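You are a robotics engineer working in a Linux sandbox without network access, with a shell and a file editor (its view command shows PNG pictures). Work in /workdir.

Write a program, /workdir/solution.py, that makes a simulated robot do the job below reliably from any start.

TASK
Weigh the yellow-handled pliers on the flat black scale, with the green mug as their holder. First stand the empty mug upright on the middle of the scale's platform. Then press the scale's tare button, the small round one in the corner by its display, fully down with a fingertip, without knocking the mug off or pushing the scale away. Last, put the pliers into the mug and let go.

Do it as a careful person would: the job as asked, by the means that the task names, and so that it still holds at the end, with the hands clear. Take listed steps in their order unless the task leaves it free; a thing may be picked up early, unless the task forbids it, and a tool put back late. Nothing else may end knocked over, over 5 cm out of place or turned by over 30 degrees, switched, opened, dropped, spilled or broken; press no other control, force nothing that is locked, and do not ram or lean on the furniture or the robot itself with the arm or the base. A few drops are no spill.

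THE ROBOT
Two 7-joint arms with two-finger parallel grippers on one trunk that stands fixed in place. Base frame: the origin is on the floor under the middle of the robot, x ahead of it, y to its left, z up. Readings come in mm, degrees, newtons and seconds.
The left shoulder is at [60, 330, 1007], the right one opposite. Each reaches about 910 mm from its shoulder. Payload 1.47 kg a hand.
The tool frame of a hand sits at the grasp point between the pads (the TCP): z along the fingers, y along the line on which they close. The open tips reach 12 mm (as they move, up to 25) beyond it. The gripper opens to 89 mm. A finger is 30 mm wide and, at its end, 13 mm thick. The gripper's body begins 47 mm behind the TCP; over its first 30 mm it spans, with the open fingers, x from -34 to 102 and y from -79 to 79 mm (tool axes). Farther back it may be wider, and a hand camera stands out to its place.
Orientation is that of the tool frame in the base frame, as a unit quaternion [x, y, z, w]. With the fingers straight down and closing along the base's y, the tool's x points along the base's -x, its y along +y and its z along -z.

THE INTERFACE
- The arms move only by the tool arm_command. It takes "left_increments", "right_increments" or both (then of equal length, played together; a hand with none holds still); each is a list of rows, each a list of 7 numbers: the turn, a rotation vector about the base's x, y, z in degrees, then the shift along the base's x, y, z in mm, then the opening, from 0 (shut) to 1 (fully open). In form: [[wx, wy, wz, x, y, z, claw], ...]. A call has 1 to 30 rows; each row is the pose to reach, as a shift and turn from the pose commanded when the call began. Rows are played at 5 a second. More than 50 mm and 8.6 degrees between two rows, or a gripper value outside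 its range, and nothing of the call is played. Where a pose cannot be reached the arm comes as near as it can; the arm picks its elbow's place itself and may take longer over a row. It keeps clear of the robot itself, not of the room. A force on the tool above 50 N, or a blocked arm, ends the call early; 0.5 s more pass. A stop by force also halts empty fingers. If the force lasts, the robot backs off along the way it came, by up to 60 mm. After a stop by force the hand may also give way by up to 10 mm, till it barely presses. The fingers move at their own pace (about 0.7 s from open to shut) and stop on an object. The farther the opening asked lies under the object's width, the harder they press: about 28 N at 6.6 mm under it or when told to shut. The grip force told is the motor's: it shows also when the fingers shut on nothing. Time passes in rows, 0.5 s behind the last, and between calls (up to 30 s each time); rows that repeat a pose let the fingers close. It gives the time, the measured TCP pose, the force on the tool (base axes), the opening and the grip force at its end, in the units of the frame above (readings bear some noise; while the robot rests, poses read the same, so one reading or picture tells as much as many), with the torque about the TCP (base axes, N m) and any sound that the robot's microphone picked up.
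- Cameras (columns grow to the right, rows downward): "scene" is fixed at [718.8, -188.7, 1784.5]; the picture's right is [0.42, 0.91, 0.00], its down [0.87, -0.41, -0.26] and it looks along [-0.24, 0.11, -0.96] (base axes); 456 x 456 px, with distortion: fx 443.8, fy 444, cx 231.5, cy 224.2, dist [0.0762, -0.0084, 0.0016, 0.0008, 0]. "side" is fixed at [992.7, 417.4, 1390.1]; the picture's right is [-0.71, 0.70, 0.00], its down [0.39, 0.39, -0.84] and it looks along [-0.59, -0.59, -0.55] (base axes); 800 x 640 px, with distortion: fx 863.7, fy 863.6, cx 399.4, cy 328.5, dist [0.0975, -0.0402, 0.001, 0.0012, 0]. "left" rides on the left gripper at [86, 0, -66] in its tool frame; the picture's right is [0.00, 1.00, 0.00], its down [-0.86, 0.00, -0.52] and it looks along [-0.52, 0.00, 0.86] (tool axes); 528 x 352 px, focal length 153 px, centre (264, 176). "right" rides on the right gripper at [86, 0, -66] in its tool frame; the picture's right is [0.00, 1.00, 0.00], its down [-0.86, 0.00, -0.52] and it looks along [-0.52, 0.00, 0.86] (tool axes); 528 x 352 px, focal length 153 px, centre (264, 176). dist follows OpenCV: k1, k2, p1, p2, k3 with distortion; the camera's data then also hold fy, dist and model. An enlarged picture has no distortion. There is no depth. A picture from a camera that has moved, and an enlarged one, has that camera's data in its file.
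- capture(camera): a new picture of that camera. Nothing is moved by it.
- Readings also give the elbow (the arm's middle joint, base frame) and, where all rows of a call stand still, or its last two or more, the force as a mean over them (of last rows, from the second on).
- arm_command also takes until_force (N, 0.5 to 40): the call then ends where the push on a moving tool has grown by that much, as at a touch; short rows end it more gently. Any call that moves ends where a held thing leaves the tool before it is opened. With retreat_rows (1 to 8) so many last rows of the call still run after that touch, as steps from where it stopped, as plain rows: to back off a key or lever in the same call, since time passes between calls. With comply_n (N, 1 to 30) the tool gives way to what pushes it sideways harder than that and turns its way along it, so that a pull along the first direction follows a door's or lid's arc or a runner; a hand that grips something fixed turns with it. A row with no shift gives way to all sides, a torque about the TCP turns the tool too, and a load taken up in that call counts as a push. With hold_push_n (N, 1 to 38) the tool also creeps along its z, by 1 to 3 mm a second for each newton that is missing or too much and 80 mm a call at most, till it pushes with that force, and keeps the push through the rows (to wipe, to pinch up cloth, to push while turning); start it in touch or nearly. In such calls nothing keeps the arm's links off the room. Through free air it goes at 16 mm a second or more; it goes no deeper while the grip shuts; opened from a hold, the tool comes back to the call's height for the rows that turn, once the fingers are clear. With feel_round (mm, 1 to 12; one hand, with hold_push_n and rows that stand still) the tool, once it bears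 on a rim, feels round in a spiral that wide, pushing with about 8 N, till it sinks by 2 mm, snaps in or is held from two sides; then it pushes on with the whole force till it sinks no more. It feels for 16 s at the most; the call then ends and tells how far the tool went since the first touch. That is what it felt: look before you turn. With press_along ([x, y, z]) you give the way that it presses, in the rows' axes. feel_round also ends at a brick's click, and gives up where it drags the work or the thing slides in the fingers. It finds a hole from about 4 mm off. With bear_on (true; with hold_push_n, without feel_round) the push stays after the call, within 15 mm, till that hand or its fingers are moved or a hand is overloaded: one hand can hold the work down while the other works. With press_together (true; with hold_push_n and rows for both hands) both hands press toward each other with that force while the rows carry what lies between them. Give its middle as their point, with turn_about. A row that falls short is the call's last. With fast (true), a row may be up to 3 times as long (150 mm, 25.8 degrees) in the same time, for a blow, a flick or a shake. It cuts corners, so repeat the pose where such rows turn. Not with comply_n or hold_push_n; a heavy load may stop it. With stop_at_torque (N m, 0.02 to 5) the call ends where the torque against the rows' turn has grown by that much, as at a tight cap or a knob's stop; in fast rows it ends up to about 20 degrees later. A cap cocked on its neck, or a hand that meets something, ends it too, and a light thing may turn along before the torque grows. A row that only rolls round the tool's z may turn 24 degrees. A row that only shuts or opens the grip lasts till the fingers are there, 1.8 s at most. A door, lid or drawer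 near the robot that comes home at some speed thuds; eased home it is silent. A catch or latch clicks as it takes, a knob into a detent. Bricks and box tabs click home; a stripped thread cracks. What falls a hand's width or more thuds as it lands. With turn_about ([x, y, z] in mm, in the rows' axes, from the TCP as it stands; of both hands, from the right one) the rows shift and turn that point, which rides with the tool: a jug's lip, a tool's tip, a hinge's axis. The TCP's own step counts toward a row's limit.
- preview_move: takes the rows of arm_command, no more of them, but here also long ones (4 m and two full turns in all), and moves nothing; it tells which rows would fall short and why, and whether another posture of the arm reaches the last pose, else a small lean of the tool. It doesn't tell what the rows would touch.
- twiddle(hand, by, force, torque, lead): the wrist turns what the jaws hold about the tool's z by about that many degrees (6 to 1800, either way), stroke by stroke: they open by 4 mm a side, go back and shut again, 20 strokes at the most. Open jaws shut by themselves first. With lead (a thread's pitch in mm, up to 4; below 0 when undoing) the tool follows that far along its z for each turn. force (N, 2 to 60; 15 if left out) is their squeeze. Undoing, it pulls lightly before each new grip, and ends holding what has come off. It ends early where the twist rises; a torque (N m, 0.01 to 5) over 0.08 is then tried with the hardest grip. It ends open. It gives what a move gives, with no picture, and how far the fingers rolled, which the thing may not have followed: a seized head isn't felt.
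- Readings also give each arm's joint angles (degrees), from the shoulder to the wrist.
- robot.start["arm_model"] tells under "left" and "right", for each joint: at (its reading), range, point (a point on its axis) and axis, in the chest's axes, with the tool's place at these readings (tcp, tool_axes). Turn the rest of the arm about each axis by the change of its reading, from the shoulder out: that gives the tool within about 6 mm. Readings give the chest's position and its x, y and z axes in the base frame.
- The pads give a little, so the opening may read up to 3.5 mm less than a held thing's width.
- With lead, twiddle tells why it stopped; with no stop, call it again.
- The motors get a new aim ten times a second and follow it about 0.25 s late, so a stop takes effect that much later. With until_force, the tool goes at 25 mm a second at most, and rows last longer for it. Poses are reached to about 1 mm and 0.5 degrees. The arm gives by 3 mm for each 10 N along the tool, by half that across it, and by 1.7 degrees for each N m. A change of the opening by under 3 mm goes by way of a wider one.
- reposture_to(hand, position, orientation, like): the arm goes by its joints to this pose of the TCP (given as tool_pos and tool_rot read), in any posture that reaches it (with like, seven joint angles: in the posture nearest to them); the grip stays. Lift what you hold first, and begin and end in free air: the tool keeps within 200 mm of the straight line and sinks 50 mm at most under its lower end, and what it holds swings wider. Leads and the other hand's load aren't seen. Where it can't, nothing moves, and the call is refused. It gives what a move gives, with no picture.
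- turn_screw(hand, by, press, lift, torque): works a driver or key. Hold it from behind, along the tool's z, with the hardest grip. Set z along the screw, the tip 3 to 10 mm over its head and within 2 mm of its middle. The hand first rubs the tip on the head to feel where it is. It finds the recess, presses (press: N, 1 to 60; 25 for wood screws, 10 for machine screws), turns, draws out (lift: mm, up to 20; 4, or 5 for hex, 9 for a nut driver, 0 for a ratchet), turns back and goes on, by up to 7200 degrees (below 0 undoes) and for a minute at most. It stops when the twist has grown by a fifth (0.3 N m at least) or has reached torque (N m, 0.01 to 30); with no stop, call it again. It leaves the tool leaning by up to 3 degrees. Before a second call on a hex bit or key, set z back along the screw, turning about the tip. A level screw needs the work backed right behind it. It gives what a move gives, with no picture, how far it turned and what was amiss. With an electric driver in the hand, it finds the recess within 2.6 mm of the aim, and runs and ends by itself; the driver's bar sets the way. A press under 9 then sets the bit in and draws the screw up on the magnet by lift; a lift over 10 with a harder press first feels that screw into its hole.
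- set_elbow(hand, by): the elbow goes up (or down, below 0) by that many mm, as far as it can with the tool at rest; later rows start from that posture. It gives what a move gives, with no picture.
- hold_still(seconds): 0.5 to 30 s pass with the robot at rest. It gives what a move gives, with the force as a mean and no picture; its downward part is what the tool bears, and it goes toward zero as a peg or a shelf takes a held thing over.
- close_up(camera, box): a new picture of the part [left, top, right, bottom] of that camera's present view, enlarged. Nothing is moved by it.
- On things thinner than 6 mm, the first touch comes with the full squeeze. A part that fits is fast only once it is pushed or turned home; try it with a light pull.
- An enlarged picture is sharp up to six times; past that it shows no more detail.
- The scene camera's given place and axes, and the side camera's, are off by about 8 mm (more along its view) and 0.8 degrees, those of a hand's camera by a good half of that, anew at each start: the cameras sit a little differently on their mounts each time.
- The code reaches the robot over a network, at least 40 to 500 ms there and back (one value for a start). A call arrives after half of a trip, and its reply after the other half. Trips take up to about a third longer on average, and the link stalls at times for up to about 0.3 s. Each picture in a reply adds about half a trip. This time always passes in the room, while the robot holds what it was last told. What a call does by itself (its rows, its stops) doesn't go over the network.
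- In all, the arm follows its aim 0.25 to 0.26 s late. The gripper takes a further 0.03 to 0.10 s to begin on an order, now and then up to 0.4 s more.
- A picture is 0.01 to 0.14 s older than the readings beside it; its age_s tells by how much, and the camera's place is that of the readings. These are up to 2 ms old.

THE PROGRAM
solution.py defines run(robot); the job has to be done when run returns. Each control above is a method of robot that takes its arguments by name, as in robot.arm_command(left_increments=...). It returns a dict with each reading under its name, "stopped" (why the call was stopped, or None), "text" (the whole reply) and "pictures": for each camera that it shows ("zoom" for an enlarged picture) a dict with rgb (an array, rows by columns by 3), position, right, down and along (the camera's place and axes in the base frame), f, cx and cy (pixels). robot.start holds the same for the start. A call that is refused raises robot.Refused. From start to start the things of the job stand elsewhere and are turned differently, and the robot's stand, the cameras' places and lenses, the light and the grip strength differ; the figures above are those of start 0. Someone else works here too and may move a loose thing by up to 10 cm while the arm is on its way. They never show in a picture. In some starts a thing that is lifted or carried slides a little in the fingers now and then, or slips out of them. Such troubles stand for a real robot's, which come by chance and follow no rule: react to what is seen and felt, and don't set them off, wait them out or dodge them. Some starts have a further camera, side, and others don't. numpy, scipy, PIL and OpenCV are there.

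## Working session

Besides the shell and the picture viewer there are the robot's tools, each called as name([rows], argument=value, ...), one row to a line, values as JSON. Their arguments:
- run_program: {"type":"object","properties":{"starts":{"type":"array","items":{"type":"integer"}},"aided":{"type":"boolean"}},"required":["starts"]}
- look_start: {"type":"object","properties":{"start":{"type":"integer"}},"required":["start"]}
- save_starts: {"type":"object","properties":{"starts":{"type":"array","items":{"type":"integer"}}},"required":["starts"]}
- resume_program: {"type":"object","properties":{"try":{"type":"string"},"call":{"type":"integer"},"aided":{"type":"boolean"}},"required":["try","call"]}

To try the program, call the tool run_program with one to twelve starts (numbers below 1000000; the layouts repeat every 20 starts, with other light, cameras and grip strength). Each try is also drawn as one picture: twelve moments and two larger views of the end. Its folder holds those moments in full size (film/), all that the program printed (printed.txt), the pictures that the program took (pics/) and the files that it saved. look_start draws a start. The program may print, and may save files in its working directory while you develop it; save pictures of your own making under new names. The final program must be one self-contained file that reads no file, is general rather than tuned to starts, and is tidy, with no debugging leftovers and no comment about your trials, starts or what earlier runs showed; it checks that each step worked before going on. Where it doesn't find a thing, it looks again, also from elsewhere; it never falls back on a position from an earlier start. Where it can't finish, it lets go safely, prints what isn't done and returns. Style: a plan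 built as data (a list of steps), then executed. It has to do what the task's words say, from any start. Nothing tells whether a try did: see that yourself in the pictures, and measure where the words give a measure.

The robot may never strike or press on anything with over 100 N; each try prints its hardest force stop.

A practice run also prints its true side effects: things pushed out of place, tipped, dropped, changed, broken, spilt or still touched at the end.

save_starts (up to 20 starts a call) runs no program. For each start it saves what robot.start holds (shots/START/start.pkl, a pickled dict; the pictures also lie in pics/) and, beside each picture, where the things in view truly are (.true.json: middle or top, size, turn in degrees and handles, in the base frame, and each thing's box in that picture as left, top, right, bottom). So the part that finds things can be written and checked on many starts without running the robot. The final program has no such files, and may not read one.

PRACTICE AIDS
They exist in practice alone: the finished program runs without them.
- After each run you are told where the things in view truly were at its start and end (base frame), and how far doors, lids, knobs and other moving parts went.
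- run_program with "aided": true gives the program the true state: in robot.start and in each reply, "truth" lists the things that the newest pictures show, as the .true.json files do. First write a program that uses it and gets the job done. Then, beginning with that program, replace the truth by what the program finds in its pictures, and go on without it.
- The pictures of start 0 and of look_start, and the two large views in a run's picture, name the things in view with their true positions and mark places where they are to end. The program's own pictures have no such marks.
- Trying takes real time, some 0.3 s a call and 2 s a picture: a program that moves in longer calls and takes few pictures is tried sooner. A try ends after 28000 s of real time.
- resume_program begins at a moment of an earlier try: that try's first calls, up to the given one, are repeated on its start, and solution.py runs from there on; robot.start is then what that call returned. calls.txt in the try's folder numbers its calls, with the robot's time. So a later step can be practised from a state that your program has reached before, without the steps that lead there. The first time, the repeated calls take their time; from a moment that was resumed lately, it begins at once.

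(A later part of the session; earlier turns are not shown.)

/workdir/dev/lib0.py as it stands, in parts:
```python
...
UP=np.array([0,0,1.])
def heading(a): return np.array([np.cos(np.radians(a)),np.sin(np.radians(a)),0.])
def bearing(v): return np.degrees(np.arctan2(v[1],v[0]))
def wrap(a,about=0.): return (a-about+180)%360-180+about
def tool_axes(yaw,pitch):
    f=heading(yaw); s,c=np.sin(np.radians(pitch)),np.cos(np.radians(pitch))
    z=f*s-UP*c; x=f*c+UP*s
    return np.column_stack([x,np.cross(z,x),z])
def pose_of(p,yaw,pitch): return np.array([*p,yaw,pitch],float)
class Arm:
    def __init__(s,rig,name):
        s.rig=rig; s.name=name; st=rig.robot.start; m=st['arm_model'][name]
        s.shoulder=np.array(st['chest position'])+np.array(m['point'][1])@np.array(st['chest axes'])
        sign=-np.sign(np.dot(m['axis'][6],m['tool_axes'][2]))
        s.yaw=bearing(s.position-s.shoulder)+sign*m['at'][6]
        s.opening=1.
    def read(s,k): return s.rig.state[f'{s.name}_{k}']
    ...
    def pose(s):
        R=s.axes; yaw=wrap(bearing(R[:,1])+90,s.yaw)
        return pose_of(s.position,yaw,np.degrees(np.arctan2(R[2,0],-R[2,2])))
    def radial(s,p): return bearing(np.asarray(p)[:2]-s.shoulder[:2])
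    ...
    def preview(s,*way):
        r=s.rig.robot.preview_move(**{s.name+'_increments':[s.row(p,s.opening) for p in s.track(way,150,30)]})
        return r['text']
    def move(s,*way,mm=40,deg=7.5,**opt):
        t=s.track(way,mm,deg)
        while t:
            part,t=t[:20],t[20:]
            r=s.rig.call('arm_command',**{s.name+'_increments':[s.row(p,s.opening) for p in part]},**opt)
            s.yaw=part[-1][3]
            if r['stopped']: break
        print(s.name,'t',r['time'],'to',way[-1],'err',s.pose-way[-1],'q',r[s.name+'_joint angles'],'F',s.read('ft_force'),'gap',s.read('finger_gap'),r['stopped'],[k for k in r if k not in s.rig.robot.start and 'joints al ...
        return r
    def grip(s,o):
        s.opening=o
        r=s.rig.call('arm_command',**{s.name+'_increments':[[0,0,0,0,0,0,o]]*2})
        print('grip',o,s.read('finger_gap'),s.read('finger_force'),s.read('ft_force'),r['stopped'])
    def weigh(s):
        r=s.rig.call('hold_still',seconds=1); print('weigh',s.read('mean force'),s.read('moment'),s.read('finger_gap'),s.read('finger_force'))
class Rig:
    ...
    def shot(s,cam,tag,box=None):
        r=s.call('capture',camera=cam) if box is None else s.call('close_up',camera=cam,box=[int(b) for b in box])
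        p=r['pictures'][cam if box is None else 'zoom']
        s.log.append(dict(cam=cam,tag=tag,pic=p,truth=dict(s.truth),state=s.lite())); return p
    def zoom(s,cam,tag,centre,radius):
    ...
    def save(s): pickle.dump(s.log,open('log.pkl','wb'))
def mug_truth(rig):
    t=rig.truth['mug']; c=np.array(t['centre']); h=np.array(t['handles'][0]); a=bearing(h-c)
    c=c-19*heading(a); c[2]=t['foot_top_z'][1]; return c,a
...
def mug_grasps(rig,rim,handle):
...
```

View /workdir/dev/t.png

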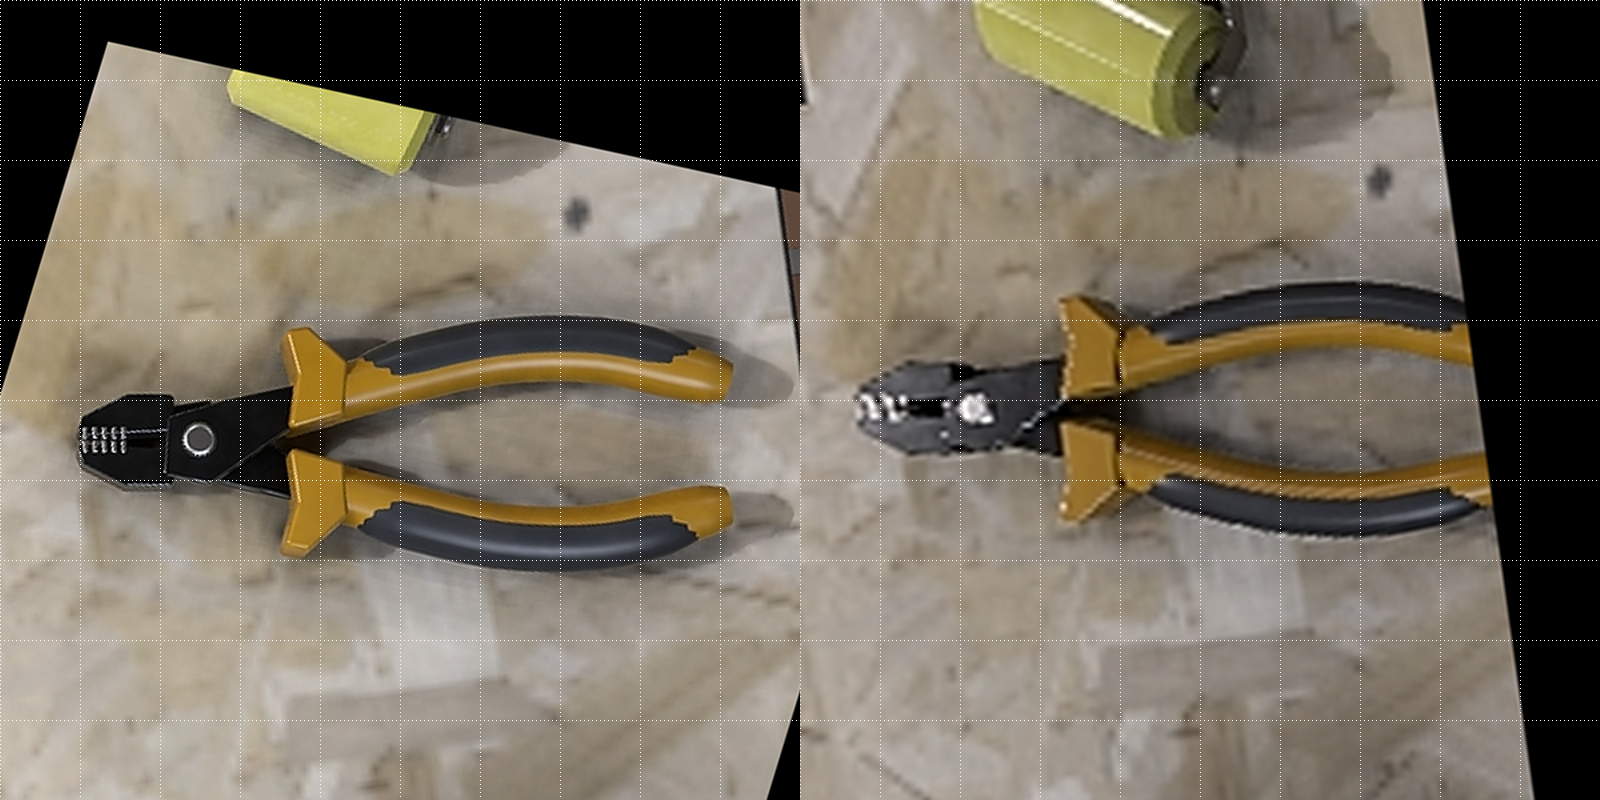

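```bash
cd /workdir; sed -i 's/^AX=.*/AX=0; ALONG=36; SIDE=-9/' dev/exp1.py; cat dev/lib0.py dev/exp1.py > solution.py
```

```text
(no output)
```

run_program(starts=[0], aided=true)

```text
start 0: the program ran to its end; ended at 118 s after 103 calls; force stops 0; side effects: none; picture: runs/003_start0/film.png
truly, at the start (base frame, mm): mug middle [767.0, 13.0, 847.0], turned -127.0 degrees; kitchen scale pan top [580.0, 68.0, 818.0], turned 0.0 degrees; kitchen scale tare button middle [635.0, -36.0, 819.0], slid to -0.0 (shut 0.0, open 2.0); pliers middle [553.0, -356.0, 808.0], turned 172.0 degrees; duct tape roll middle [532.0, -174.0, 825.0], turned -52.0 degrees; kitchen scale middle [580.0, 50.0, 809.0], turned 0.0 degrees; pliers handle middle [546.0, -331.0, 809.0], turned to 0.0 degrees (shut 0.0, open 28.0)
truly, at the end (base frame, mm): mug middle [572.0, 51.0, 865.0], turned -116.0 degrees; kitchen scale pan top [580.0, 68.0, 818.0], turned 0.0 degrees; kitchen scale tare button middle [635.0, -36.0, 819.0], slid to -0.0 (shut 0.0, open 2.0); pliers middle [586.0, -324.0, 808.0], turned -171.0 degrees; roller wheel middle [558.0, -439.0, 816.0], turned to -0.2 degrees (shut 0.0, open 360.0); seam roller middle [519.0, -501.0, 812.0], turned -122.0 degrees; pliers handle middle [575.0, -290.0, 809.0], turned to 11.7 degrees (shut 0.0, open 28.0); tape release button middle [596.0, -582.0, 817.0], slid to -0.0 (shut 0.0, open 3.0); duct tape roll middle [532.0, -174.0, 825.0], turned -52.0 degrees; tape measure middle [573.0, -609.0, 817.0], turned -21.0 degrees; pencil middle [325.0, -655.0, 804.0], turned -98.0 degrees; tape strip middle [699.0, -460.0, 800.0], turned -86.0 degrees; measuring tape middle [610.0, -651.0, 817.0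], slid to 44.0 (shut 0.0, open 50.0); kitchen scale middle [580.0, 50.0, 809.0], turned 0.0 degrees; paint brush middle [260.0, -680.0, 808.0], turned 94.0 degrees
truly, parts that move: kitchen scale tare button slides from 0 (shut) to 2 (open) mm: -0 at the start, -0 to 2 on the way, -0 at the end; pliers handle turns from 0 (shut) to 28 (open) degrees: 0 at the start, 0 to 11.7 on the way, 11.7 at the end; roller wheel turns from 0 (shut) to 360 (open) degrees: -0.2 at the start, -0.2 to -0.2 on the way, -0.2 at the end; tape release button slides from 0 (shut) to 3 (open) mm: -0 at the start, -0 to -0 on the way, -0 at the end; measuring tape slides from 0 (shut) to 50 (open) mm: 44 at the start, 44 to 50 on the way, 44 at the end
1.7  2.4  0.2 -0.1  0.2] q [97.5, -24.4, -93.0, 124.3, -29.0, 58.1, -151.3] F [0.0, 1.4, 0.3] gap 88.4 None []
grip 0.85 75.7 0.0 [0.1, 0.1, 0.1] None
right t 82.3 to [ 518.6 -342.1  821.   172.     0. ] err [ 1.8 -1.5 -1.2  0.2 -0.2] q [111.6, -30.1, -110.9, 127.5, -39.4, 47.9, -145.7] F [0.1, 0.3, 0.4] gap 75.7 None []
weigh [-0.44, -0.09, 0.0] [0.0, 0.01, 0.05] 75.7 0.1
grip 0.2 18.1 2.0 [-1.2, -0.1, 10.5] None
weigh [-0.59, 0.3, 10.94] [0.01, 0.19, 0.05] 18.1 1.4
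right t 89.3 to [ 518.6 -342.1  891.   172.     0. ] err [-2.4 -0.3 -5.1  0.2  0.2] q [99.7, -24.6, -96.2, 125.4, -30.3, 56.0, -151.1] F [0.8, 0.0, 0.6] gap 17.6 None []
weigh [0.06, -0.12, -0.05] [-0.03, -0.02, -0.05] 17.6 0.0
{'name': 'pliers', 'centre': [586.0, -324.0, 808.0], 'size': [163.0, 40.0, 17.0], 'yaw': -171.0, 'tilt': 0, 'foot_top_z': [800.0, 817.0]}
every row is in reach
right t 99.1 to [ 604.1   86.1 1044.1   37.4   75. ] err [ 1.1 -1.5 -0.1  0.1 -0.2] q [165.6, -53.7, -98.9, 114.2, 34.6, -51.0, -75.5] F [0.1, 0.4, -0.8] gap 17.6 None []
weigh [-0.09, -0.1, 0.08] [-0.01, 0.01, -0.01] 17.6 0.1
{'name': 'pliers', 'centre': [586.0, -324.0, 808.0], 'size': [163.0, 40.0, 17.0], 'yaw': -171.0, 'tilt': 0, 'foot_top_z': [800.0, 817.0]}
right t 108.2 to [592.2  77.  924.1  37.4  75. ] err [ 1.1  1.9  9.6 -0.1  0.3] q [167.7, -68.7, -107.0, 119.3, 15.2, -60.5, -69.7] F [0.0, 0.7, 0.8] gap 17.6 stopped in row 11 (right hand): the force on the tool changed by as much as was asked; the commanded pose now lies on the row's line, as far along as the tool got ['stopped in row 11 (right hand)']
weigh [0.17, 0.06, 0.27] [-0.01, -0.03, 0.02] 17.6 0.0
{'name': 'pliers', 'centre': [586.0, -324.0, 808.0], 'size': [163.0, 40.0, 17.0], 'yaw': -171.0, 'tilt': 0, 'foot_top_z': [800.0, 817.0]}
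grip 0.75 66.3 0.0 [-0.7, 0.5, -0.7] None
grip 1 88.7 0.1 [-0.4, 0.7, 0.0] None
right t 114.1 to [539.7  37.7 951.7  37.4  75.2] err [-1.1 -0.   0.7  0.   0. ] q [159.1, -64.0, -102.1, 135.0, 17.0, -67.0, -67.2] F [0.4, -0.1, -0.8] gap 88.7 None []
right t 117.8 to [ 421.9 -407.7 1126.9  -12.1   15. ] err [ 0.2  0.1 -1.2 -0.1 -0.2] q [96.3, -38.4, -63.5, 96.3, 135.6, -89.9, -137.4] F [0.2, 0.4, 0.2] gap 88.7 None []
{'name': 'pliers', 'centre': [586.0, -324.0, 808.0], 'size': [163.0, 40.0, 17.0], 'yaw': -171.0, 'tilt': 0, 'foot_top_z': [800.0, 817.0]} {'name': 'mug', 'centre': [572.0, 51.0, 865.0], 'size': [116.0, 78.0, 95.0], 'yaw': -116.0, 'tilt': 0, 'foot_top_z': [818.0, 913.0], 'handles': [[548.0, 3.0, 873.0]]}
```

```bash
cd /workdir; head -60 runs/003_start0/printed.txt | cut -c1-330; ls runs/003_start0; python3 - <<'E'
import pickle,glob
L=pickle.load(open(glob.glob('runs/003_start0/**/log.pkl',recursive=True)[0],'rb'))
for i,l in enumerate(L): print(i,l['cam'],l['tag'],l['truth']['pliers']['centre'],end=' | ')
E
```

```text
left t 2.3 to [ 535.9  119.9 1036.9 -123.8    0. ] err [-0.4 -0.4  0.7  0.3 -0. ] q [45.2, 8.9, -23.4, 95.3, 3.6, 76.8, -102.2] F [0.2, -0.5, -0.5] gap 88.8 None []
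left t 6.0 to [ 535.9  119.9 1036.9  -23.8   40. ] err [ 0.6  1.  -1.1  0.1  0.1] q [27.6, -14.8, -4.0, 138.8, -4.0, 15.9, 3.0] F [-0.2, -0.2, -0.4] gap 88.8 None []
left t 8.2 to [ 430.2  324.6 1126.9   -0.8   15. ] err [-0.8 -1.2  0.3 -0.4  0.1] q [17.3, -33.5, -11.5, 124.8, -8.0, 73.1, 7.0] F [1.0, 1.1, -0.3] gap 88.8 None []
right t 10.9 to [ 570.8 -231.9 1036.9  110.9    0. ] err [-1.4  1.   0.9 -0.1  0.2] q [51.1, 10.6, -44.4, 95.8, 7.8, 76.7, -105.4] F [0.0, 0.3, 0.6] gap 88.9 None []
right t 14.6 to [ 570.8 -231.9 1036.9   10.9   40. ] err [ 0.8 -1.4 -1.3  0.  -0.5] q [31.9, -15.4, -21.6, 137.9, -14.9, 17.3, 10.8] F [-0.2, 0.8, -0.3] gap 88.9 None []
right t 16.8 to [ 421.9 -407.7 1126.9  -12.1   15. ] err [0.7 0.3 0.3 0.2 0.5] q [18.9, -35.9, -21.1, 124.6, -16.0, 74.4, 14.1] F [0.3, 0.6, -0.1] gap 88.9 None []
[(np.float64(35.6), 'right', array([778.3,  28.2, 878.6,  26.5,  30. ]), 14, 34, 16), (np.float64(35.0), 'right', array([778.3,  28.2, 878.6,  31.5,  30. ]), 13, 33, 16)]
every row is in reach
right t 21.7 to [747.   12.6 939.2  26.5  30. ] err [-1.6 -0.1 -1.6  0.1  0.1] q [31.4, 42.0, -7.0, 73.5, 7.7, 34.9, -4.3] F [-0.5, 0.5, 0.7] gap 88.9 None []
right t 25.3 to [778.3  28.2 878.6  26.5  30. ] err [ 1.9  0.1  2.3 -0.  -0.4] q [30.0, 56.2, -6.3, 58.1, 7.6, 36.4, -3.6] F [0.6, 0.7, -0.5] gap 88.9 None []
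weigh [0.12, 0.15, 0.09] [0.03, -0.02, -0.04] 88.9 0.1
grip 0.5 77.8 27.5 [-0.1, -0.9, 0.2] None
weigh [-0.06, -0.38, 0.25] [0.0, 0.0, 0.02] 77.8 27.9
right t 31.1 to [778.3  28.2 918.6  26.5  30. ] err [ 1.  -0.  -0.4 -0.  -0.1] q [29.8, 53.5, -6.2, 56.9, 7.4, 40.0, -3.5] F [0.1, -0.1, -2.9] gap 77.8 None []
weigh [0.04, 0.04, -2.91] [0.02, -0.02, 0.03] 77.8 27.7
{'name': 'mug', 'centre': [767.0, 13.0, 885.0], 'size': [116.0, 78.0, 95.0], 'yaw': -127.0, 'tilt': 0, 'foot_top_z': [837.0, 933.0], 'handles': [[735.0, -30.0, 893.0]]}
right t 36.0 to [580.   68.  918.6  37.4  30. ] err [-0.8 -0.5 -0.9 -0.   0.1] q [41.3, 21.4, -4.0, 109.9, 3.1, 18.6, -2.2] F [-0.2, 0.2, -3.8] gap 77.8 None []
weigh [-0.2, -0.03, -2.8] [0.04, -0.03, 0.02] 77.8 27.7
{'name': 'mug', 'centre': [570.0, 50.0, 885.0], 'size': [116.0, 78.0, 95.0], 'yaw': -116.0, 'tilt': 1, 'foot_top_z': [837.0, 933.0], 'handles': [[547.0, 2.0, 892.0]]} {'name': 'kitchen scale pan', 'top': [580.0, 68.0, 818.0], 'size': [146.0, 140.0], 'yaw': 0.0}
right t 40.9 to [580.   68.  890.6  37.4  30. ] err [ 0.2 -0.1  8.2 -0.   0.1] q [41.0, 23.4, -3.6, 110.4, 3.3, 16.2, -2.4] F [0.6, -1.4, -0.9] gap 77.8 stopped in row 13 (right hand): the force on the tool changed by as much as was asked; the commanded pose now lies on the row's line, as far along as the tool got ['stopped in r
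weigh [-0.08, -0.05, -2.24] [0.0, 0.05, 0.04] 77.8 27.8
grip 1 88.7 0.1 [-0.4, 0.4, 0.3] None
right t 45.9 to [552.5  46.7 959.3  37.4  30.1] err [-1.2  0.1 -0.1  0.1 -0.2] q [41.2, 11.9, -3.8, 115.7, 2.2, 22.5, -1.5] F [-0.7, -0.3, 0.8] gap 88.7 None []
{'name': 'mug', 'centre': [572.0, 51.0, 865.0], 'size': [116.0, 78.0, 95.0], 'yaw': -116.0, 'tilt': 0, 'foot_top_z': [818.0, 913.0], 'handles': [[548.0, 3.0, 873.0]]}
right t 48.2 to [635.  -36.  971.   -2.1   0. ] err [0.  0.5 0.2 0.1 0.2] q [33.7, 37.6, -10.7, 64.1, 6.5, 78.8, 26.0] F [-0.7, 0.5, 1.6] gap 88.7 None []
grip 0 0.5 22.6 [0.6, 0.1, -0.2] None
right t 51.3 to [635.  -36.  861.   -2.1   0. ] err [-0.2  0.8  1.1 -0.   0. ] q [34.0, 40.8, -9.7, 76.6, 7.0, 63.2, 25.6] F [0.4, -0.4, 0.0] gap 0.5 None []
weigh [-0.16, 0.02, 0.1] [0.0, -0.03, 0.03] 0.5 22.8
right t 57.9 to [635.  -36.  831.   -2.1   0. ] err [-0.9 -1.1 12.6 -0.   0.1] q [33.8, 41.6, -9.5, 78.4, 7.1, 60.5, 25.4] F [-1.1, -0.1, 1.9] gap 0.5 stopped in row 20 (right hand): the force on the tool changed by as much as was asked; the commanded pose now lies on the row's line, as far along as the tool got ['heard', 'stopp
weigh [0.09, -0.04, 1.85] [-0.02, 0.01, -0.01] 0.5 22.3
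{'name': 'kitchen scale tare button', 'centre': [635.0, -36.0, 818.0], 'handles': [[635.0, -36.0, 819.0]], 'moves': 'slides', 'axis': [0.0, 0.0, -1.0], 'now': 1.1, 'shut_open': [0.0, 2.0]}
right t 62.6 to [634.1 -37.1 837.5  -2.2   0.1] err [ 1.3  1.1  5.2  0.  -0. ] q [33.5, 41.8, -9.2, 78.3, 7.5, 60.2, 25.0] F [-1.7, -0.5, 7.8] gap 0.5 None []
weigh [-1.36, -0.31, 7.13] [-0.06, 0.01, 0.03] 0.5 21.6
{'name': 'kitchen scale tare button', 'centre': [635.0, -36.0, 817.0], 'handles': [[635.0, -36.0, 818.0]], 'moves': 'slides', 'axis': [0.0, 0.0, -1.0], 'now': 2.0, 'shut_open': [0.0, 2.0]}
right t 65.7 to [635.  -36.  971.   -2.1   0. ] err [-1.4 -1.1 -3.8  0.1 -0.1] q [32.9, 37.0, -9.4, 65.5, 5.9, 78.0, 26.3] F [-0.9, 0.0, 0.3] gap 0.5 None []
grip 1 88.4 0.1 [-0.5, -0.9, 0.3] None
right t 70.2 to [ 421.9 -407.7 1126.9  -12.1   15. ] err [ 0.2  0.2 -0.4 -0.3 -0. ] q [20.5, -36.0, -22.3, 124.3, -16.5, 75.1, 15.2] F [-1.3, -0.1, 0.0] gap 88.4 None []
every row is in reach
right t 77.2 to [ 518.6 -342.1  901.   172.     0. ] err [-1.7  2.4  0.2 -0.1  0.2] q [97.5, -24.4, -93.0, 124.3, -29.0, 58.1, -151.3] F [0.0, 1.4, 0.3] gap 88.4 None []
grip 0.85 75.7 0.0 [0.1, 0.1, 0.1] None
right t 82.3 to [ 518.6 -342.1  821.   172.     0. ] err [ 1.8 -1.5 -1.2  0.2 -0.2] q [111.6, -30.1, -110.9, 127.5, -39.4, 47.9, -145.7] F [0.1, 0.3, 0.4] gap 75.7 None []
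weigh [-0.44, -0.09, 0.0] [0.0, 0.01, 0.05] 75.7 0.1
grip 0.2 18.1 2.0 [-1.2, -0.1, 10.5] None
weigh [-0.59, 0.3, 10.94] [0.01, 0.19, 0.05] 18.1 1.4
right t 89.3 to [ 518.6 -342.1  891.   172.     0. ] err [-2.4 -0.3 -5.1  0.2  0.2] q [99.7, -24.6, -96.2, 125.4, -30.3, 56.0, -151.1] F [0.8, 0.0, 0.6] gap 17.6 None []
weigh [0.06, -0.12, -0.05] [-0.03, -0.02, -0.05] 17.6 0.0
{'name': 'pliers', 'centre': [586.0, -324.0, 808.0], 'size': [163.0, 40.0, 17.0], 'yaw': -171.0, 'tilt': 0, 'foot_top_z': [800.0, 817.0]}
every row is in reach
right t 99.1 to [ 604.1   86.1 1044.1   37.4   75. ] err [ 1.1 -1.5 -0.1  0.1 -0.2] q [165.6, -53.7, -98.9, 114.2, 34.6, -51.0, -75.5] F [0.1, 0.4, -0.8] gap 17.6 None []
weigh [-0.09, -0.1, 0.08] [-0.01, 0.01, -0.01] 17.6 0.1
{'name': 'pliers', 'centre': [586.0, -324.0, 808.0], 'size': [163.0, 40.0, 17.0], 'yaw': -171.0, 'tilt': 0, 'foot_top_z': [800.0, 817.0]}
right t 108.2 to [592.2  77.  924.1  37.4  75. ] err [ 1.1  1.9  9.6 -0.1  0.3] q [167.7, -68.7, -107.0, 119.3, 15.2, -60.5, -69.7] F [0.0, 0.7, 0.8] gap 17.6 stopped in row 11 (right hand): the force on the tool changed by as much as was asked; the commanded pose now lies on the row's line, as far along as the tool got ['stoppe
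weigh [0.17, 0.06, 0.27] [-0.01, -0.03, 0.02] 17.6 0.0
{'name': 'pliers', 'centre': [586.0, -324.0, 808.0], 'size': [163.0, 40.0, 17.0], 'yaw': -171.0, 'tilt': 0, 'foot_top_z': [800.0, 817.0]}
grip 0.75 66.3 0.0 [-0.7, 0.5, -0.7] None
grip 1 88.7 0.1 [-0.4, 0.7, 0.0] None
right t 114.1 to [539.7  37.7 951.7  37.4  75.2] err [-1.1 -0.   0.7  0.   0. ] q [159.1, -64.0, -102.1, 135.0, 17.0, -67.0, -67.2] F [0.4, -0.1, -0.8] gap 88.7 None []
right t 117.8 to [ 421.9 -407.7 1126.9  -12.1   15. ] err [ 0.2  0.1 -1.2 -0.1 -0.2] q [96.3, -38.4, -63.5, 96.3, 135.6, -89.9, -137.4] F [0.2, 0.4, 0.2] gap 88.7 None []
{'name': 'pliers', 'centre': [586.0, -324.0, 808.0], 'size': [163.0, 40.0, 17.0], 'yaw': -171.0, 'tilt': 0, 'foot_top_z': [800.0, 817.0]} {'name': 'mug', 'centre': [572.0, 51.0, 865.0], 'size': [116.0, 78.0, 95.0], 'yaw': -116.0, 'tilt': 0, 'foot_top_z': [818.0, 913.0], 'handles': [[548.0, 3.0, 873.0]]}
calls.txt
film
film.png
log.pkl
pics
printed.txt
solution.py
0 scene start [553.0, -356.0, 808.0] | 1 right start [553.0, -356.0, 808.0] | 2 left start [553.0, -356.0, 808.0] | 3 side start [553.0, -356.0, 808.0] | 4 left cal [553.0, -356.0, 808.0] | 5 left cal [553.0, -356.0, 808.0] | 6 left cal [553.0, -356.0, 808.0] | 7 left cal [553.0, -356.0, 808.0] | 8 left cal [553.0, -356.0, 808.0] | 9 left cal [553.0, -356.0, 808.0] | 10 right cal [553.0, -356.0, 808.0] | 11 right cal [553.0, -356.0, 808.0] | 12 right cal [553.0, -356.0, 808.0] | 13 right cal [553.0, -356.0, 808.0] | 14 right cal [553.0, -356.0, 808.0] | 15 right cal [553.0, -356.0, 808.0] | 16 scene cal [553.0, -356.0, 808.0] | 17 scene cal [553.0, -356.0, 808.0] | 18 scene mug [553.0, -356.0, 808.0] | 19 scene scale [553.0, -356.0, 808.0] | 20 scene pliers [553.0, -356.0, 808.0] | 21 side cal [553.0, -356.0, 808.0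] | 22 right mug_pre [553.0, -356.0, 808.0] | 23 right mug_pre [553.0, -356.0, 808.0] | 24 scene mug_pre [553.0, -356.0, 808.0] | 25 right mug_at [553.0, -356.0, 808.0] | 26 right mug_held [553.0, -356.0, 808.0] | 27 side mug_held [553.0, -356.0, 808.0] | 28 right mug_over [553.0, -356.0, 808.0] | 29 scene mug_over [553.0, -356.0, 808.0] | 30 right mug_put [553.0, -356.0, 808.0] | 31 right mug_put [553.0, -356.0, 808.0] | 32 right btn [553.0, -356.0, 808.0] | 33 right btn [553.0, -356.0, 808.0] | 34 scene btn [553.0, -356.0, 808.0] | 35 right btn_near [553.0, -356.0, 808.0] | 36 side btn_near [553.0, -356.0, 808.0] | 37 side btn_down [553.0, -356.0, 808.0] | 38 side btn_down [553.0, -356.0, 808.0] | 39 scene tared [553.0, -356.0, 808.0] | 40 scene tared [553.0, -356.0, 808.0] | 41 right pl_pre [553.0, -356.0, 808.0] | 42 right pl_pre [553.0, -356.0, 808.0] | 43 right pl_at [575.0, -294.0, 808.0] | 44 right pl_grip [586.0, -323.0, 808.0] | 45 right pl_held [586.0, -324.0, 808.0] | 46 side pl_held [586.0, -324.0, 808.0] | 47 right pl_over [586.0, -324.0, 808.0] | 48 side pl_over [586.0, -324.0, 808.0] | 49 scene pl_over [586.0, -324.0, 808.0] | 50 right pl_in [586.0, -324.0, 808.0] | 51 side pl_in [586.0, -324.0, 808.0] | 52 right done [586.0, -324.0, 808.0] | 53 scene done [586.0, -324.0, 808.0] | 54 side done [586.0, -324.0, 808.0] | 
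```

View /workdir/runs/003_start0/film.png

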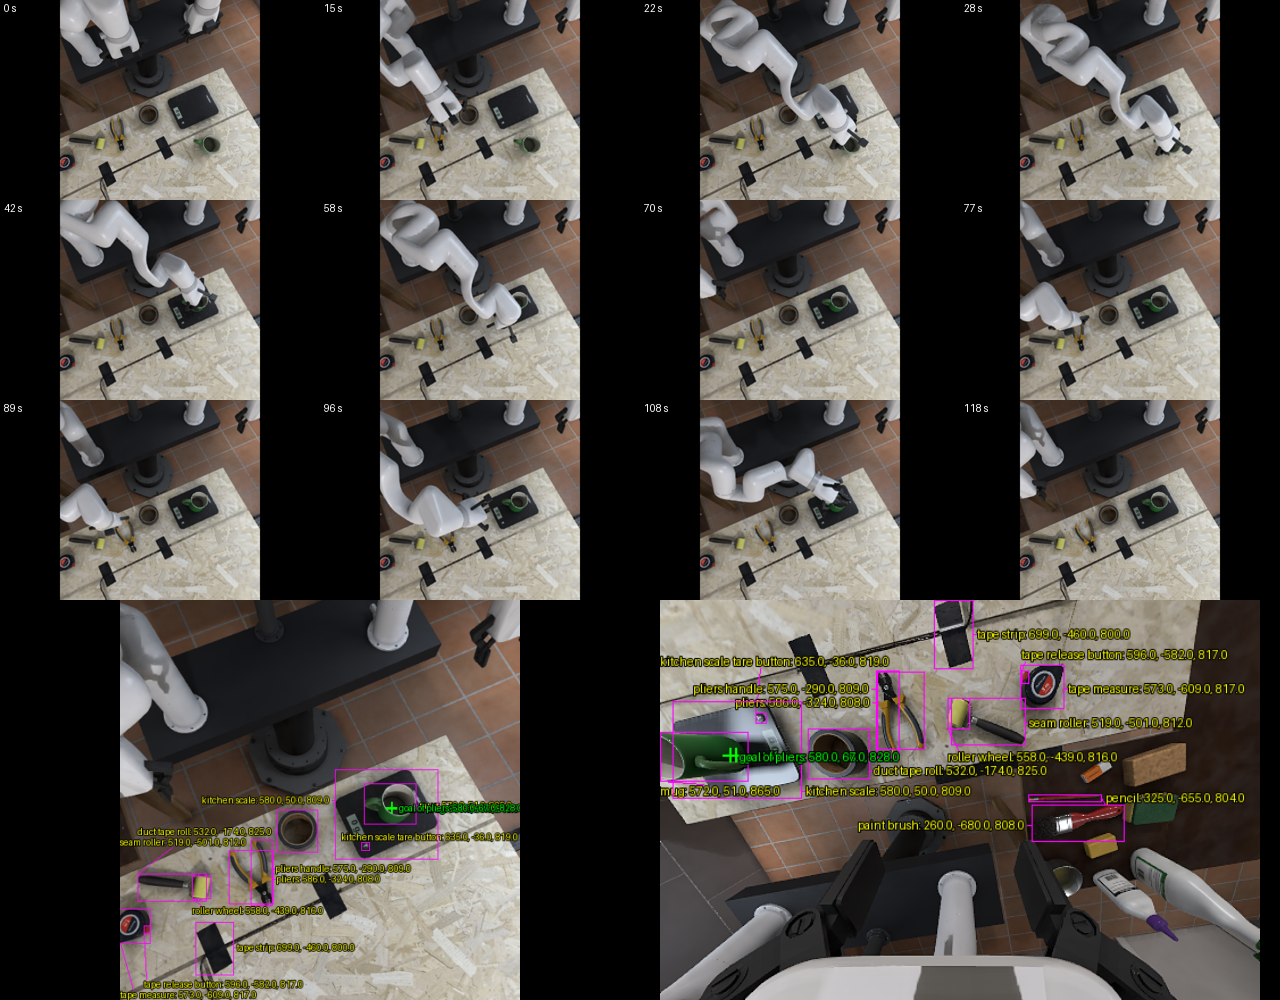

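```bash
cd /workdir; cat > dev/show.py <<'E'
import sys,pickle,cv2,numpy as np
L=pickle.load(open(sys.argv[1]+'/log.pkl','rb')); ncol=int(sys.argv[2]); H=int(sys.argv[3])
ims=[]
for i in sys.argv[4:]:
    l=L[int(i)]; im=l['pic']['rgb'][:,:,::-1].copy(); im=cv2.resize(im,(int(im.shape[1]*H/im.shape[0]),H),interpolation=cv2.INTER_AREA)
    cv2.putText(im,f"{i} {l['cam']} {l.get('tag','')}",(3,14),0,.5,(0,255,255),1); ims.append(im)
rows=[np.hstack(ims[k:k+ncol]) for k in range(0,len(ims),ncol)]
W=max(r.shape[1] for r in rows)
cv2.imwrite('dev/t.png',np.vstack([np.pad(r,((0,0),(0,W-r.shape[1]),(0,0))) for r in rows]))
E
python3 dev/show.py runs/003_start0 3 300 22 25 26 28 32 35 34 39 38 41 43 44
```

```text
(no output)
```

View /workdir/dev/t.png

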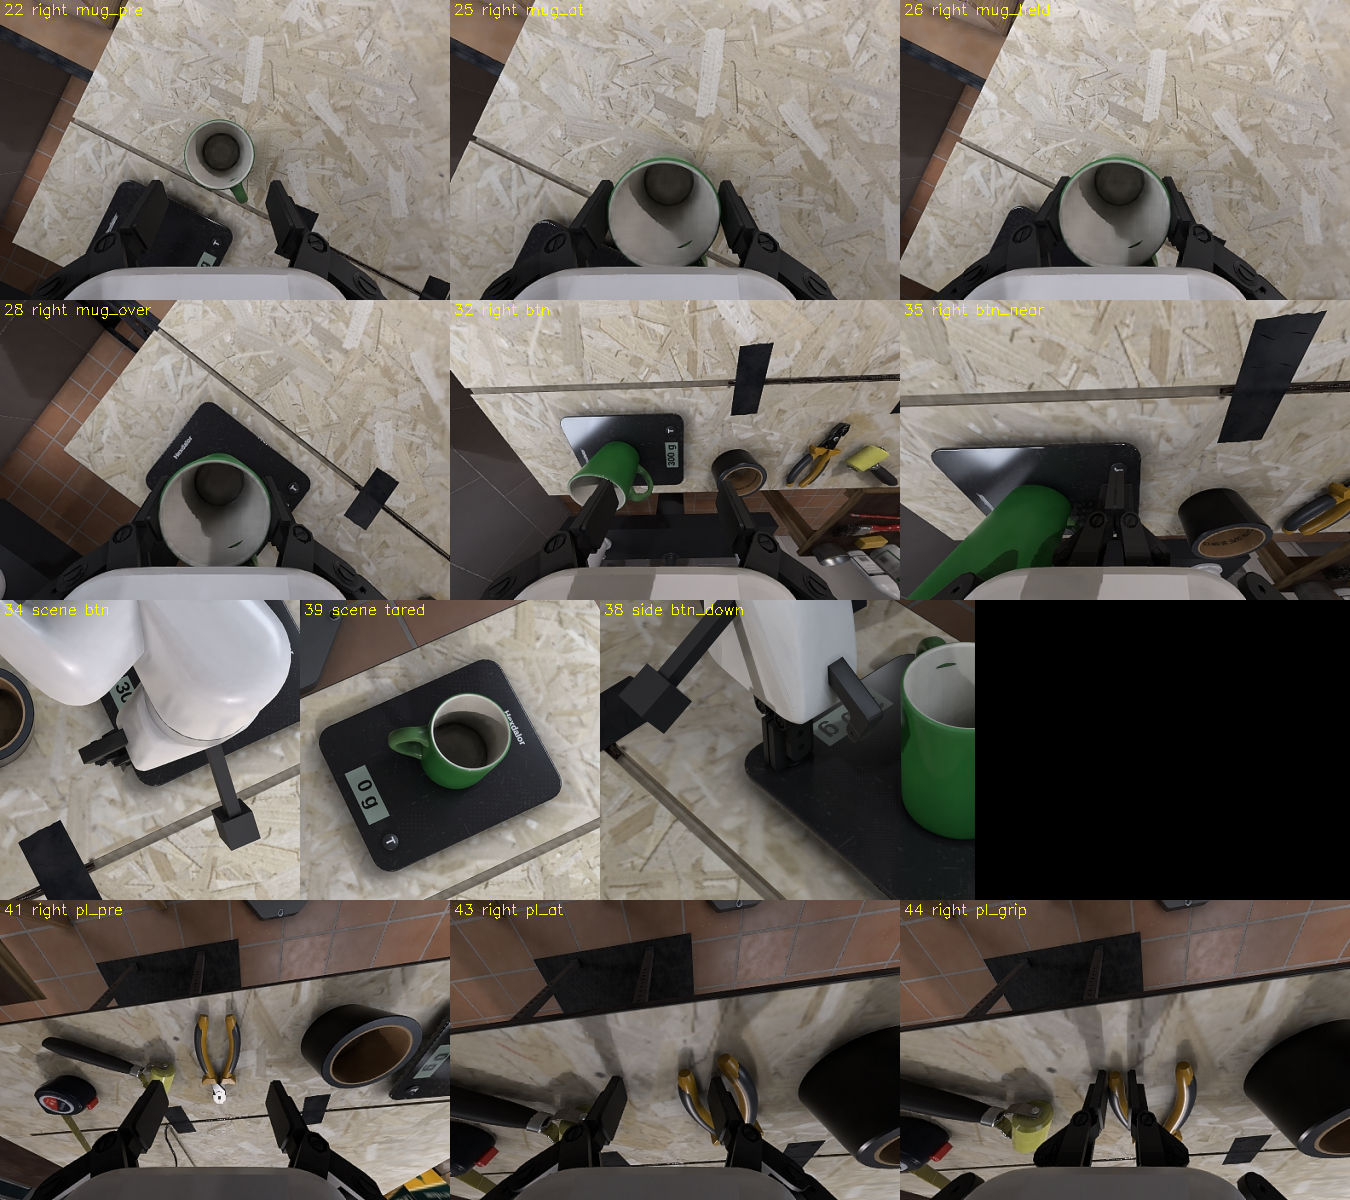

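```bash
cd /workdir; cat > dev/cal0.py <<'E'
import sys,time; sys.path.insert(0,'dev')
from lib0 import *
from scipy.optimize import least_squares
class View:
    def __init__(s,cam,p):
        s.cam=cam; s.rgb=p['rgb']; s.p0=np.array(p['position']); s.R0=Rotation.from_matrix(np.array([p['right'],p['down'],p['along']]).T).as_matrix()
        s.f=np.array([p['f'],p.get('fy',p['f'])]); s.c=np.array([p['cx'],p['cy']]); s.dist=np.array(p.get('dist',np.zeros(5)))
        s.fix(np.zeros(6))
    def fix(s,e):
        s.p=s.p0+s.R0@e[:3]; s.R=s.R0@Rotation.from_rotvec(e[3:],degrees=True).as_matrix()
    def project(s,P):
        C=(P-s.p)@s.R; z=np.maximum(C[...,2],1e-3); x,y=np.clip(C[...,0]/z,-3,3),np.clip(C[...,1]/z,-3,3)
        k1,k2,p1,p2,k3=s.dist; r=np.minimum(x*x+y*y,1); g=1+r*(k1+r*(k2+r*k3))
        return np.stack([x*g+2*p1*x*y+p2*(r+2*x*x),y*g+p1*(r+2*y*y)+2*p2*x*y],-1)*s.f+s.c+OFF
    def ortho(s,c,half,res):
        g=np.arange(-half,half,res); U,V=np.meshgrid(g,g)
        P=np.stack([U,V,0*U],-1)+c; uv=s.project(P).astype('f4')
        h,w=s.rgb.shape[:2]
        ok=(uv[...,0]>0)&(uv[...,0]<w-1)&(uv[...,1]>0)&(uv[...,1]<h-1)
        return cv2.remap(s.rgb,uv,None,cv2.INTER_CUBIC),ok
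OFF=float(sys.argv[2]) if len(sys.argv)>2 else 0
L=pickle.load(open(sys.argv[1]+'/log.pkl','rb'))
V=[View(l['cam'],l['pic']) for l in L if l['tag'] in('cal','start')]
t0=time.time()
mid=np.array([630,-90,800.]); half=380; res=1.25
sift=cv2.SIFT_create(3000,contrastThreshold=0.02)
F=[]
for v in V:
    im,ok=v.ortho(mid,half,res); g=cv2.cvtColor(im,cv2.COLOR_RGB2GRAY).astype('f4')
    g=np.clip(128+500*np.log((g+10)/(cv2.GaussianBlur(g,(0,0),10)+10)),0,255).astype('u1')
    kp,de=sift.detectAndCompute(g,cv2.erode(ok.astype('u1'),np.ones((15,15))))
    P=np.array([[*(np.array(k.pt)*res-half),0] for k in kp])+mid
    F.append(((P-v.p)@v.R,de,np.array([k.angle for k in kp]),P))
print('sift',time.time()-t0,[len(f[0]) for f in F])
bf=cv2.BFMatcher()
pairs=[]
for i in range(len(V)):
    row=[]
    for j in range(i):
        m=[(a.queryIdx,a.trainIdx) for a,b in bf.knnMatch(F[i][1],F[j][1],2) if a.distance<.8*b.distance]
        m=np.array([(a,b) for a,b in m if abs(wrap(F[i][2][a]-F[j][2][b]))<20 and np.linalg.norm(F[i][3][a]-F[j][3][b])<60])
        row.append(len(m))
        if len(m)>8:
            m=m[np.random.permutation(len(m))[:80]]
            pairs.append((i,j,F[i][0][m[:,0]],F[j][0][m[:,1]]))
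    print(i,V[i].cam,round(V[i].f[0]),row)
print('match',time.time()-t0)
cams=['left','right','scene','side']; sig=np.array([[5]*3+[.45]*3]*2+[[8]*3+[.8]*3]*2).ravel()
def hit(v,r,h):
    d=r@v.R.T; return (v.p+d*((h-v.p[2])/d[:,2:]))[:,:2]
def resid(x,pairs):
    for v in V: v.fix(x[cams.index(v.cam)*6:][:6])
    return np.concatenate([(hit(V[i],a,x[-1])-hit(V[j],b,x[-1])).ravel() for i,j,a,b in pairs]+[x[:-1]/sig])
np.set_printoptions(precision=2)
x=np.r_[np.zeros(24),800]
for fs in(5,.7):
    o=least_squares(resid,x,loss='cauchy',f_scale=fs,args=(pairs,)); x=o.x
print(x[:-1].reshape(4,6),x[-1],np.median(abs(o.fun)),time.time()-t0)
for name,sel in(('even',pairs[::2]),('odd',pairs[1::2])):
    o=least_squares(resid,x,loss='cauchy',f_scale=.7,args=(sel,)); print(name,(o.x-x)[:-1].reshape(4,6),o.x[-1])
E
python3 dev/cal0.py runs/003_start0; python3 dev/cal0.py runs/003_start0 -0.5 | tail -12
```

```text
sift 7.998718500137329 [2978, 3000, 2996, 2963, 2962, 2949, 2783, 2984, 2932, 2704, 2965, 2947, 2834, 2997, 2896, 2935, 2976, 2500, 2180]
0 scene 444 []
1 right 153 [107]
2 left 153 [76, 79]
3 side 864 [279, 72, 46]
4 left 297 [277, 109, 321, 202]
5 left 153 [204, 88, 168, 112, 358]
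6 left 245 [294, 65, 134, 186, 356, 744]
7 left 153 [320, 115, 141, 164, 446, 336, 288]
8 left 253 [553, 73, 71, 407, 410, 283, 487, 545]
9 left 277 [187, 70, 125, 258, 336, 330, 486, 255, 349]
10 right 309 [323, 272, 54, 192, 236, 171, 241, 140, 324, 174]
11 right 153 [291, 97, 25, 356, 127, 102, 167, 128, 409, 121, 345]
12 right 243 [278, 81, 19, 454, 115, 105, 201, 108, 346, 163, 310, 630]
13 right 153 [394, 71, 33, 252, 143, 107, 138, 151, 384, 102, 367, 437, 359]
14 right 245 [375, 80, 37, 424, 188, 154, 280, 161, 426, 259, 323, 458, 615, 581]
15 right 242 [213, 83, 46, 382, 128, 146, 168, 114, 271, 201, 195, 327, 394, 274, 441]
16 scene 444 [2132, 126, 83, 261, 285, 230, 310, 325, 561, 210, 305, 314, 295, 385, 384, 218]
17 scene 806 [346, 81, 68, 461, 178, 216, 347, 158, 296, 339, 227, 329, 468, 255, 545, 415, 349]
18 side 1204 [208, 41, 24, 893, 108, 78, 121, 111, 313, 178, 142, 295, 422, 205, 409, 341, 196, 435]
match 27.547791719436646
[[ 2.71 -0.38 -2.02 -0.22 -0.2  -0.07]
 [ 6.38 -2.72 -3.55 -0.25  0.47 -0.31]
 [ 2.08  0.03 -2.86  0.17 -0.22 -0.46]
 [ 1.42 -3.36 -3.07 -0.13 -0.13 -0.62]] 800.0073827344511 0.45983163603858657 31.060827493667603
even [[-0.03 -0.06  0.21 -0.   -0.   -0.  ]
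 [ 0.17 -0.21  0.26 -0.02 -0.02 -0.01]
 [ 0.36  0.4  -0.23  0.02 -0.02 -0.01]
 [-0.81  0.49 -0.27  0.02  0.05 -0.01]] 799.747536476929
odd [[ 0.04  0.03 -0.17 -0.    0.   -0.  ]
 [-0.13  0.18 -0.19  0.02  0.01  0.  ]
 [-0.2  -0.21  0.25 -0.01  0.01  0.  ]
 [ 0.41 -0.29  0.27 -0.01 -0.03  0.01]] 800.2055247705094
[[ 1.75 -1.16 -1.75 -0.2  -0.2  -0.05]
 [ 5.58 -3.57 -3.15 -0.23  0.46 -0.3 ]
 [ 0.63  0.32 -2.56  0.22 -0.18 -0.46]
 [ 1.29 -3.29 -3.01 -0.12 -0.15 -0.61]] 799.7575322536215 0.3623607993288971 29.11980128288269
even [[-0.01 -0.02  0.08  0.   -0.   -0.  ]
 [ 0.   -0.07  0.11 -0.01  0.   -0.  ]
 [ 0.1  -0.07  0.02 -0.01 -0.   -0.01]
 [-0.19  0.21  0.1   0.01  0.01 -0.  ]] 799.6700809730957
odd [[ 0.    0.01 -0.07 -0.    0.    0.  ]
 [-0.01  0.06 -0.09  0.    0.    0.  ]
 [ 0.18  0.53 -0.06  0.03 -0.01  0.01]
 [ 0.12 -0.16 -0.02 -0.01 -0.01  0.  ]] 799.8300756047956
```

```bash
cd /workdir; python3 - <<'E'
s=open('dev/lib0.py').read()
s=s.replace("""print(s.name,'t',r['time'],'to',way[-1],'err',s.pose-way[-1],'q',r[s.name+'_joint angles'],'F',s.read('ft_force'),'gap',s.read('finger_gap'),r['stopped'],[k for k in r if k not in s.rig.robot.start and 'joints allow' not in k])""",
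"""print(s.name[0],r['time'],way[-1].round(),'err',s.pose-way[-1],'q',np.array(r[s.name+'_joint angles']).astype(int),'F',s.read('ft_force'),'gap',s.read('finger_gap'),(r['stopped'] or '')[:110],[(k,r[k]) for k in r if k not in s.rig.robot.start and 'joints allow' not in k and 'stopped' not in k and 'mean' not in k])""")
open('dev/lib0.py','w').write(s)
E
cat > dev/exp1.py <<'E'
def run(robot):
    rig=Rig(robot)
    try: job(rig)
    finally: rig.save()
def tr(t): return t['centre'],t['yaw'],t['tilt']
def job(rig):
    T=rig.truth
    rim,ha=mug_truth(rig); pan=np.array(T['kitchen scale pan']['top']); btn=np.array(T['kitchen scale tare button']['handles'][0])
    pl=np.array(T['pliers']['centre'])
    mid=(rim+pan+pl)/3; mid[2]=800
    park={}; other={'left':'right','right':'left'}
    for n,a in rig.arms.items():
        sg=1 if n=='left' else -1
        b=a.radial(mid)+sg*35; p=a.shoulder+400*heading(b)+110*UP
        park[n]=pose_of(p,wrap(bearing(pan-p),b),30)
    for n,a in rig.arms.items():
        rig.zoom(n,'cal',mid,300)
        b=a.radial(mid)+(12 if n=='left' else -12)
        p=a.shoulder+520*heading(b)+30*UP
        a.move(pose_of(p,b+np.sign(a.pose[3]-b)*100,0)); rig.zoom(n,'cal',mid,250)
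        a.move(pose_of(p,b,40)); rig.zoom(n,'cal',mid,250)
        a.move(park[n]); rig.zoom(n,'cal',mid,300)
    rig.shot('scene','cal'); rig.zoom('scene','cal',mid,280); rig.zoom('scene','mug',rim,110); rig.zoom('scene','scale',pan,160); rig.zoom('scene','pliers',pl,110)
    for tries in range(3):
        rim,ha=mug_truth(rig)
        G=mug_grasps(rig,rim,ha); print([(round(g[0]),g[1].name,g[2],round(g[3]),round(g[4]),round(g[5])) for g in G[:1]])
        _,a,g,*_=G[0]; z=tool_axes(*g[3:])[:,2]
        pre=g-np.r_[z*70,0,0]; hi=pre+[0,0,70,0,0]
        print(a.preview(hi,pre,g))
        a.move(hi,pre); rig.zoom(a.name,'mug_pre',rim,100)
        if np.linalg.norm(mug_truth(rig)[0]-rim)<3:
            a.move(g,mm=10,until_force=4); rig.shot(a.name,'mug_at')
            if np.linalg.norm(mug_truth(rig)[0]-rim)<3: break
        print('MUG MOVED',rim,ha,mug_truth(rig)); a.move(pre,hi,park[a.name]); rig.zoom('scene','mug',rim,200)
    a.grip(0.5)
    up=g+[0,0,40,0,0]; a.move(up,mm=10); a.weigh(); rig.shot(a.name,'mug_held')
    print(tr(T['mug']))
    yaws=[a.radial(pan)+o for o in sorted(range(-60,61,10),key=abs) if abs(wrap(ha+a.radial(pan)+o-g[3]-bearing(btn-pan)))>50]
    put=pose_of([*pan[:2],g[2]+18],yaws[0],g[4])
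    a.move(put+[0,0,22,0,0],mm=25,deg=5); a.weigh(); rig.shot(a.name,'mug_over'); rig.zoom(other[a.name],'mug_over',pan,180)
    print(tr(T['mug']),mug_truth(rig),T['kitchen scale pan']['top'])
    a.move(put+[0,0,-6,0,0],mm=2,until_force=4); a.weigh()
    a.grip(1); p=a.pose; z=tool_axes(*p[3:])[:,2]
    a.move(p-np.r_[z*70,0,0],mm=15); rig.zoom(a.name,'mug_put',pan+95*UP,100)
    print('PUT',tr(T['mug']),mug_truth(rig)[0]-pan)
    btn=np.array(T['kitchen scale tare button']['handles'][0])
    yaw=wrap(bearing(btn-pan),a.radial(btn))
    over=pose_of(btn+150*UP,yaw,0)
    a.move(a.pose+[0,0,30,0,0],over); rig.zoom(a.name,'btn',btn,120)
    a.grip(0)
    a.move(pose_of(btn+35*UP,yaw,0)); rig.shot(a.name,'btn_near')
    a.move(pose_of(btn+14*UP,yaw,0),mm=1,until_force=7); a.weigh(); rig.shot(a.name,'btn_down'); print(T['kitchen scale tare button']['now'])
    a.move(over); a.grip(1); rig.zoom(a.name,'tared',btn,120); a.move(park[a.name]); rig.zoom('scene','tared',pan,160)
    a=min(rig.arms.values(),key=lambda a:np.linalg.norm(a.shoulder-pl))
    for tries in range(3):
        t=T['pliers']; pl=np.array(t['centre']); ax=t['yaw']
        g=pose_of(pl+38*heading(ax)-9*heading(ax+90),wrap(ax,a.radial(pl)),0); g[2]=800+23
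        pre=g+[0,0,80,0,0]; print(a.preview(pre+[0,0,100,0,0],pre,g))
        a.move(pre+[0,0,100,0,0],pre); a.grip(.85); rig.zoom(a.name,'pl_pre',pl,100)
        if np.linalg.norm(np.array(T['pliers']['centre'])-pl)<3:
            a.move(g+[0,0,25,0,0],mm=15); rig.shot(a.name,'pl_near')
            if np.linalg.norm(np.array(T['pliers']['centre'])-pl)<3:
                a.move(g,mm=5,until_force=4); rig.shot(a.name,'pl_at')
                if np.linalg.norm(np.array(T['pliers']['centre'])-pl)<3: break
        print('PLIERS MOVED',pl,ax,tr(T['pliers'])); a.move(pre); rig.shot(a.name,'pl_moved')
    a.grip(.5); rig.shot(a.name,'pl_grip')
    a.move(g+[0,0,70,0,0],mm=10); a.weigh(); rig.shot(a.name,'pl_held'); print(tr(T['pliers']))
    rim,ha=mug_truth(rig); yaw=a.radial(rim); R=tool_axes(yaw,75)
    top=pose_of(rim+20*UP+120*R[:,0]+14*-R[:,2],yaw,75)
    lift=g.copy(); lift[2]=960
    print(a.preview(lift,top))
    a.move(lift,top,mm=25,deg=5); a.weigh(); rig.shot(a.name,'pl_over'); rig.zoom(other[a.name],'pl_over',rim+60*UP,180); rig.zoom('scene','pl_over',rim+60*UP,180); print(tr(T['pliers']))
    a.move(top+np.r_[-12*heading(yaw)-115*UP,0,0],mm=4,until_force=3); a.weigh(); rig.shot(a.name,'pl_in'); rig.zoom(other[a.name],'pl_in',rim,150); print(tr(T['pliers']))
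    a.grip(.8); a.grip(1); p=a.pose
    a.move(p-np.r_[R[:,2]*70,0,0],mm=15); rig.shot(a.name,'done'); a.move(a.pose+[0,0,100,0,0],park[a.name]); rig.zoom('scene','done',pan,160); rig.zoom(other[a.name],'done',rim,150); print('END',tr(T['pliers']),mug_truth(rig)[0]-pan)
E
cat dev/lib0.py dev/exp1.py > solution.py
```

```text
(no output)
```

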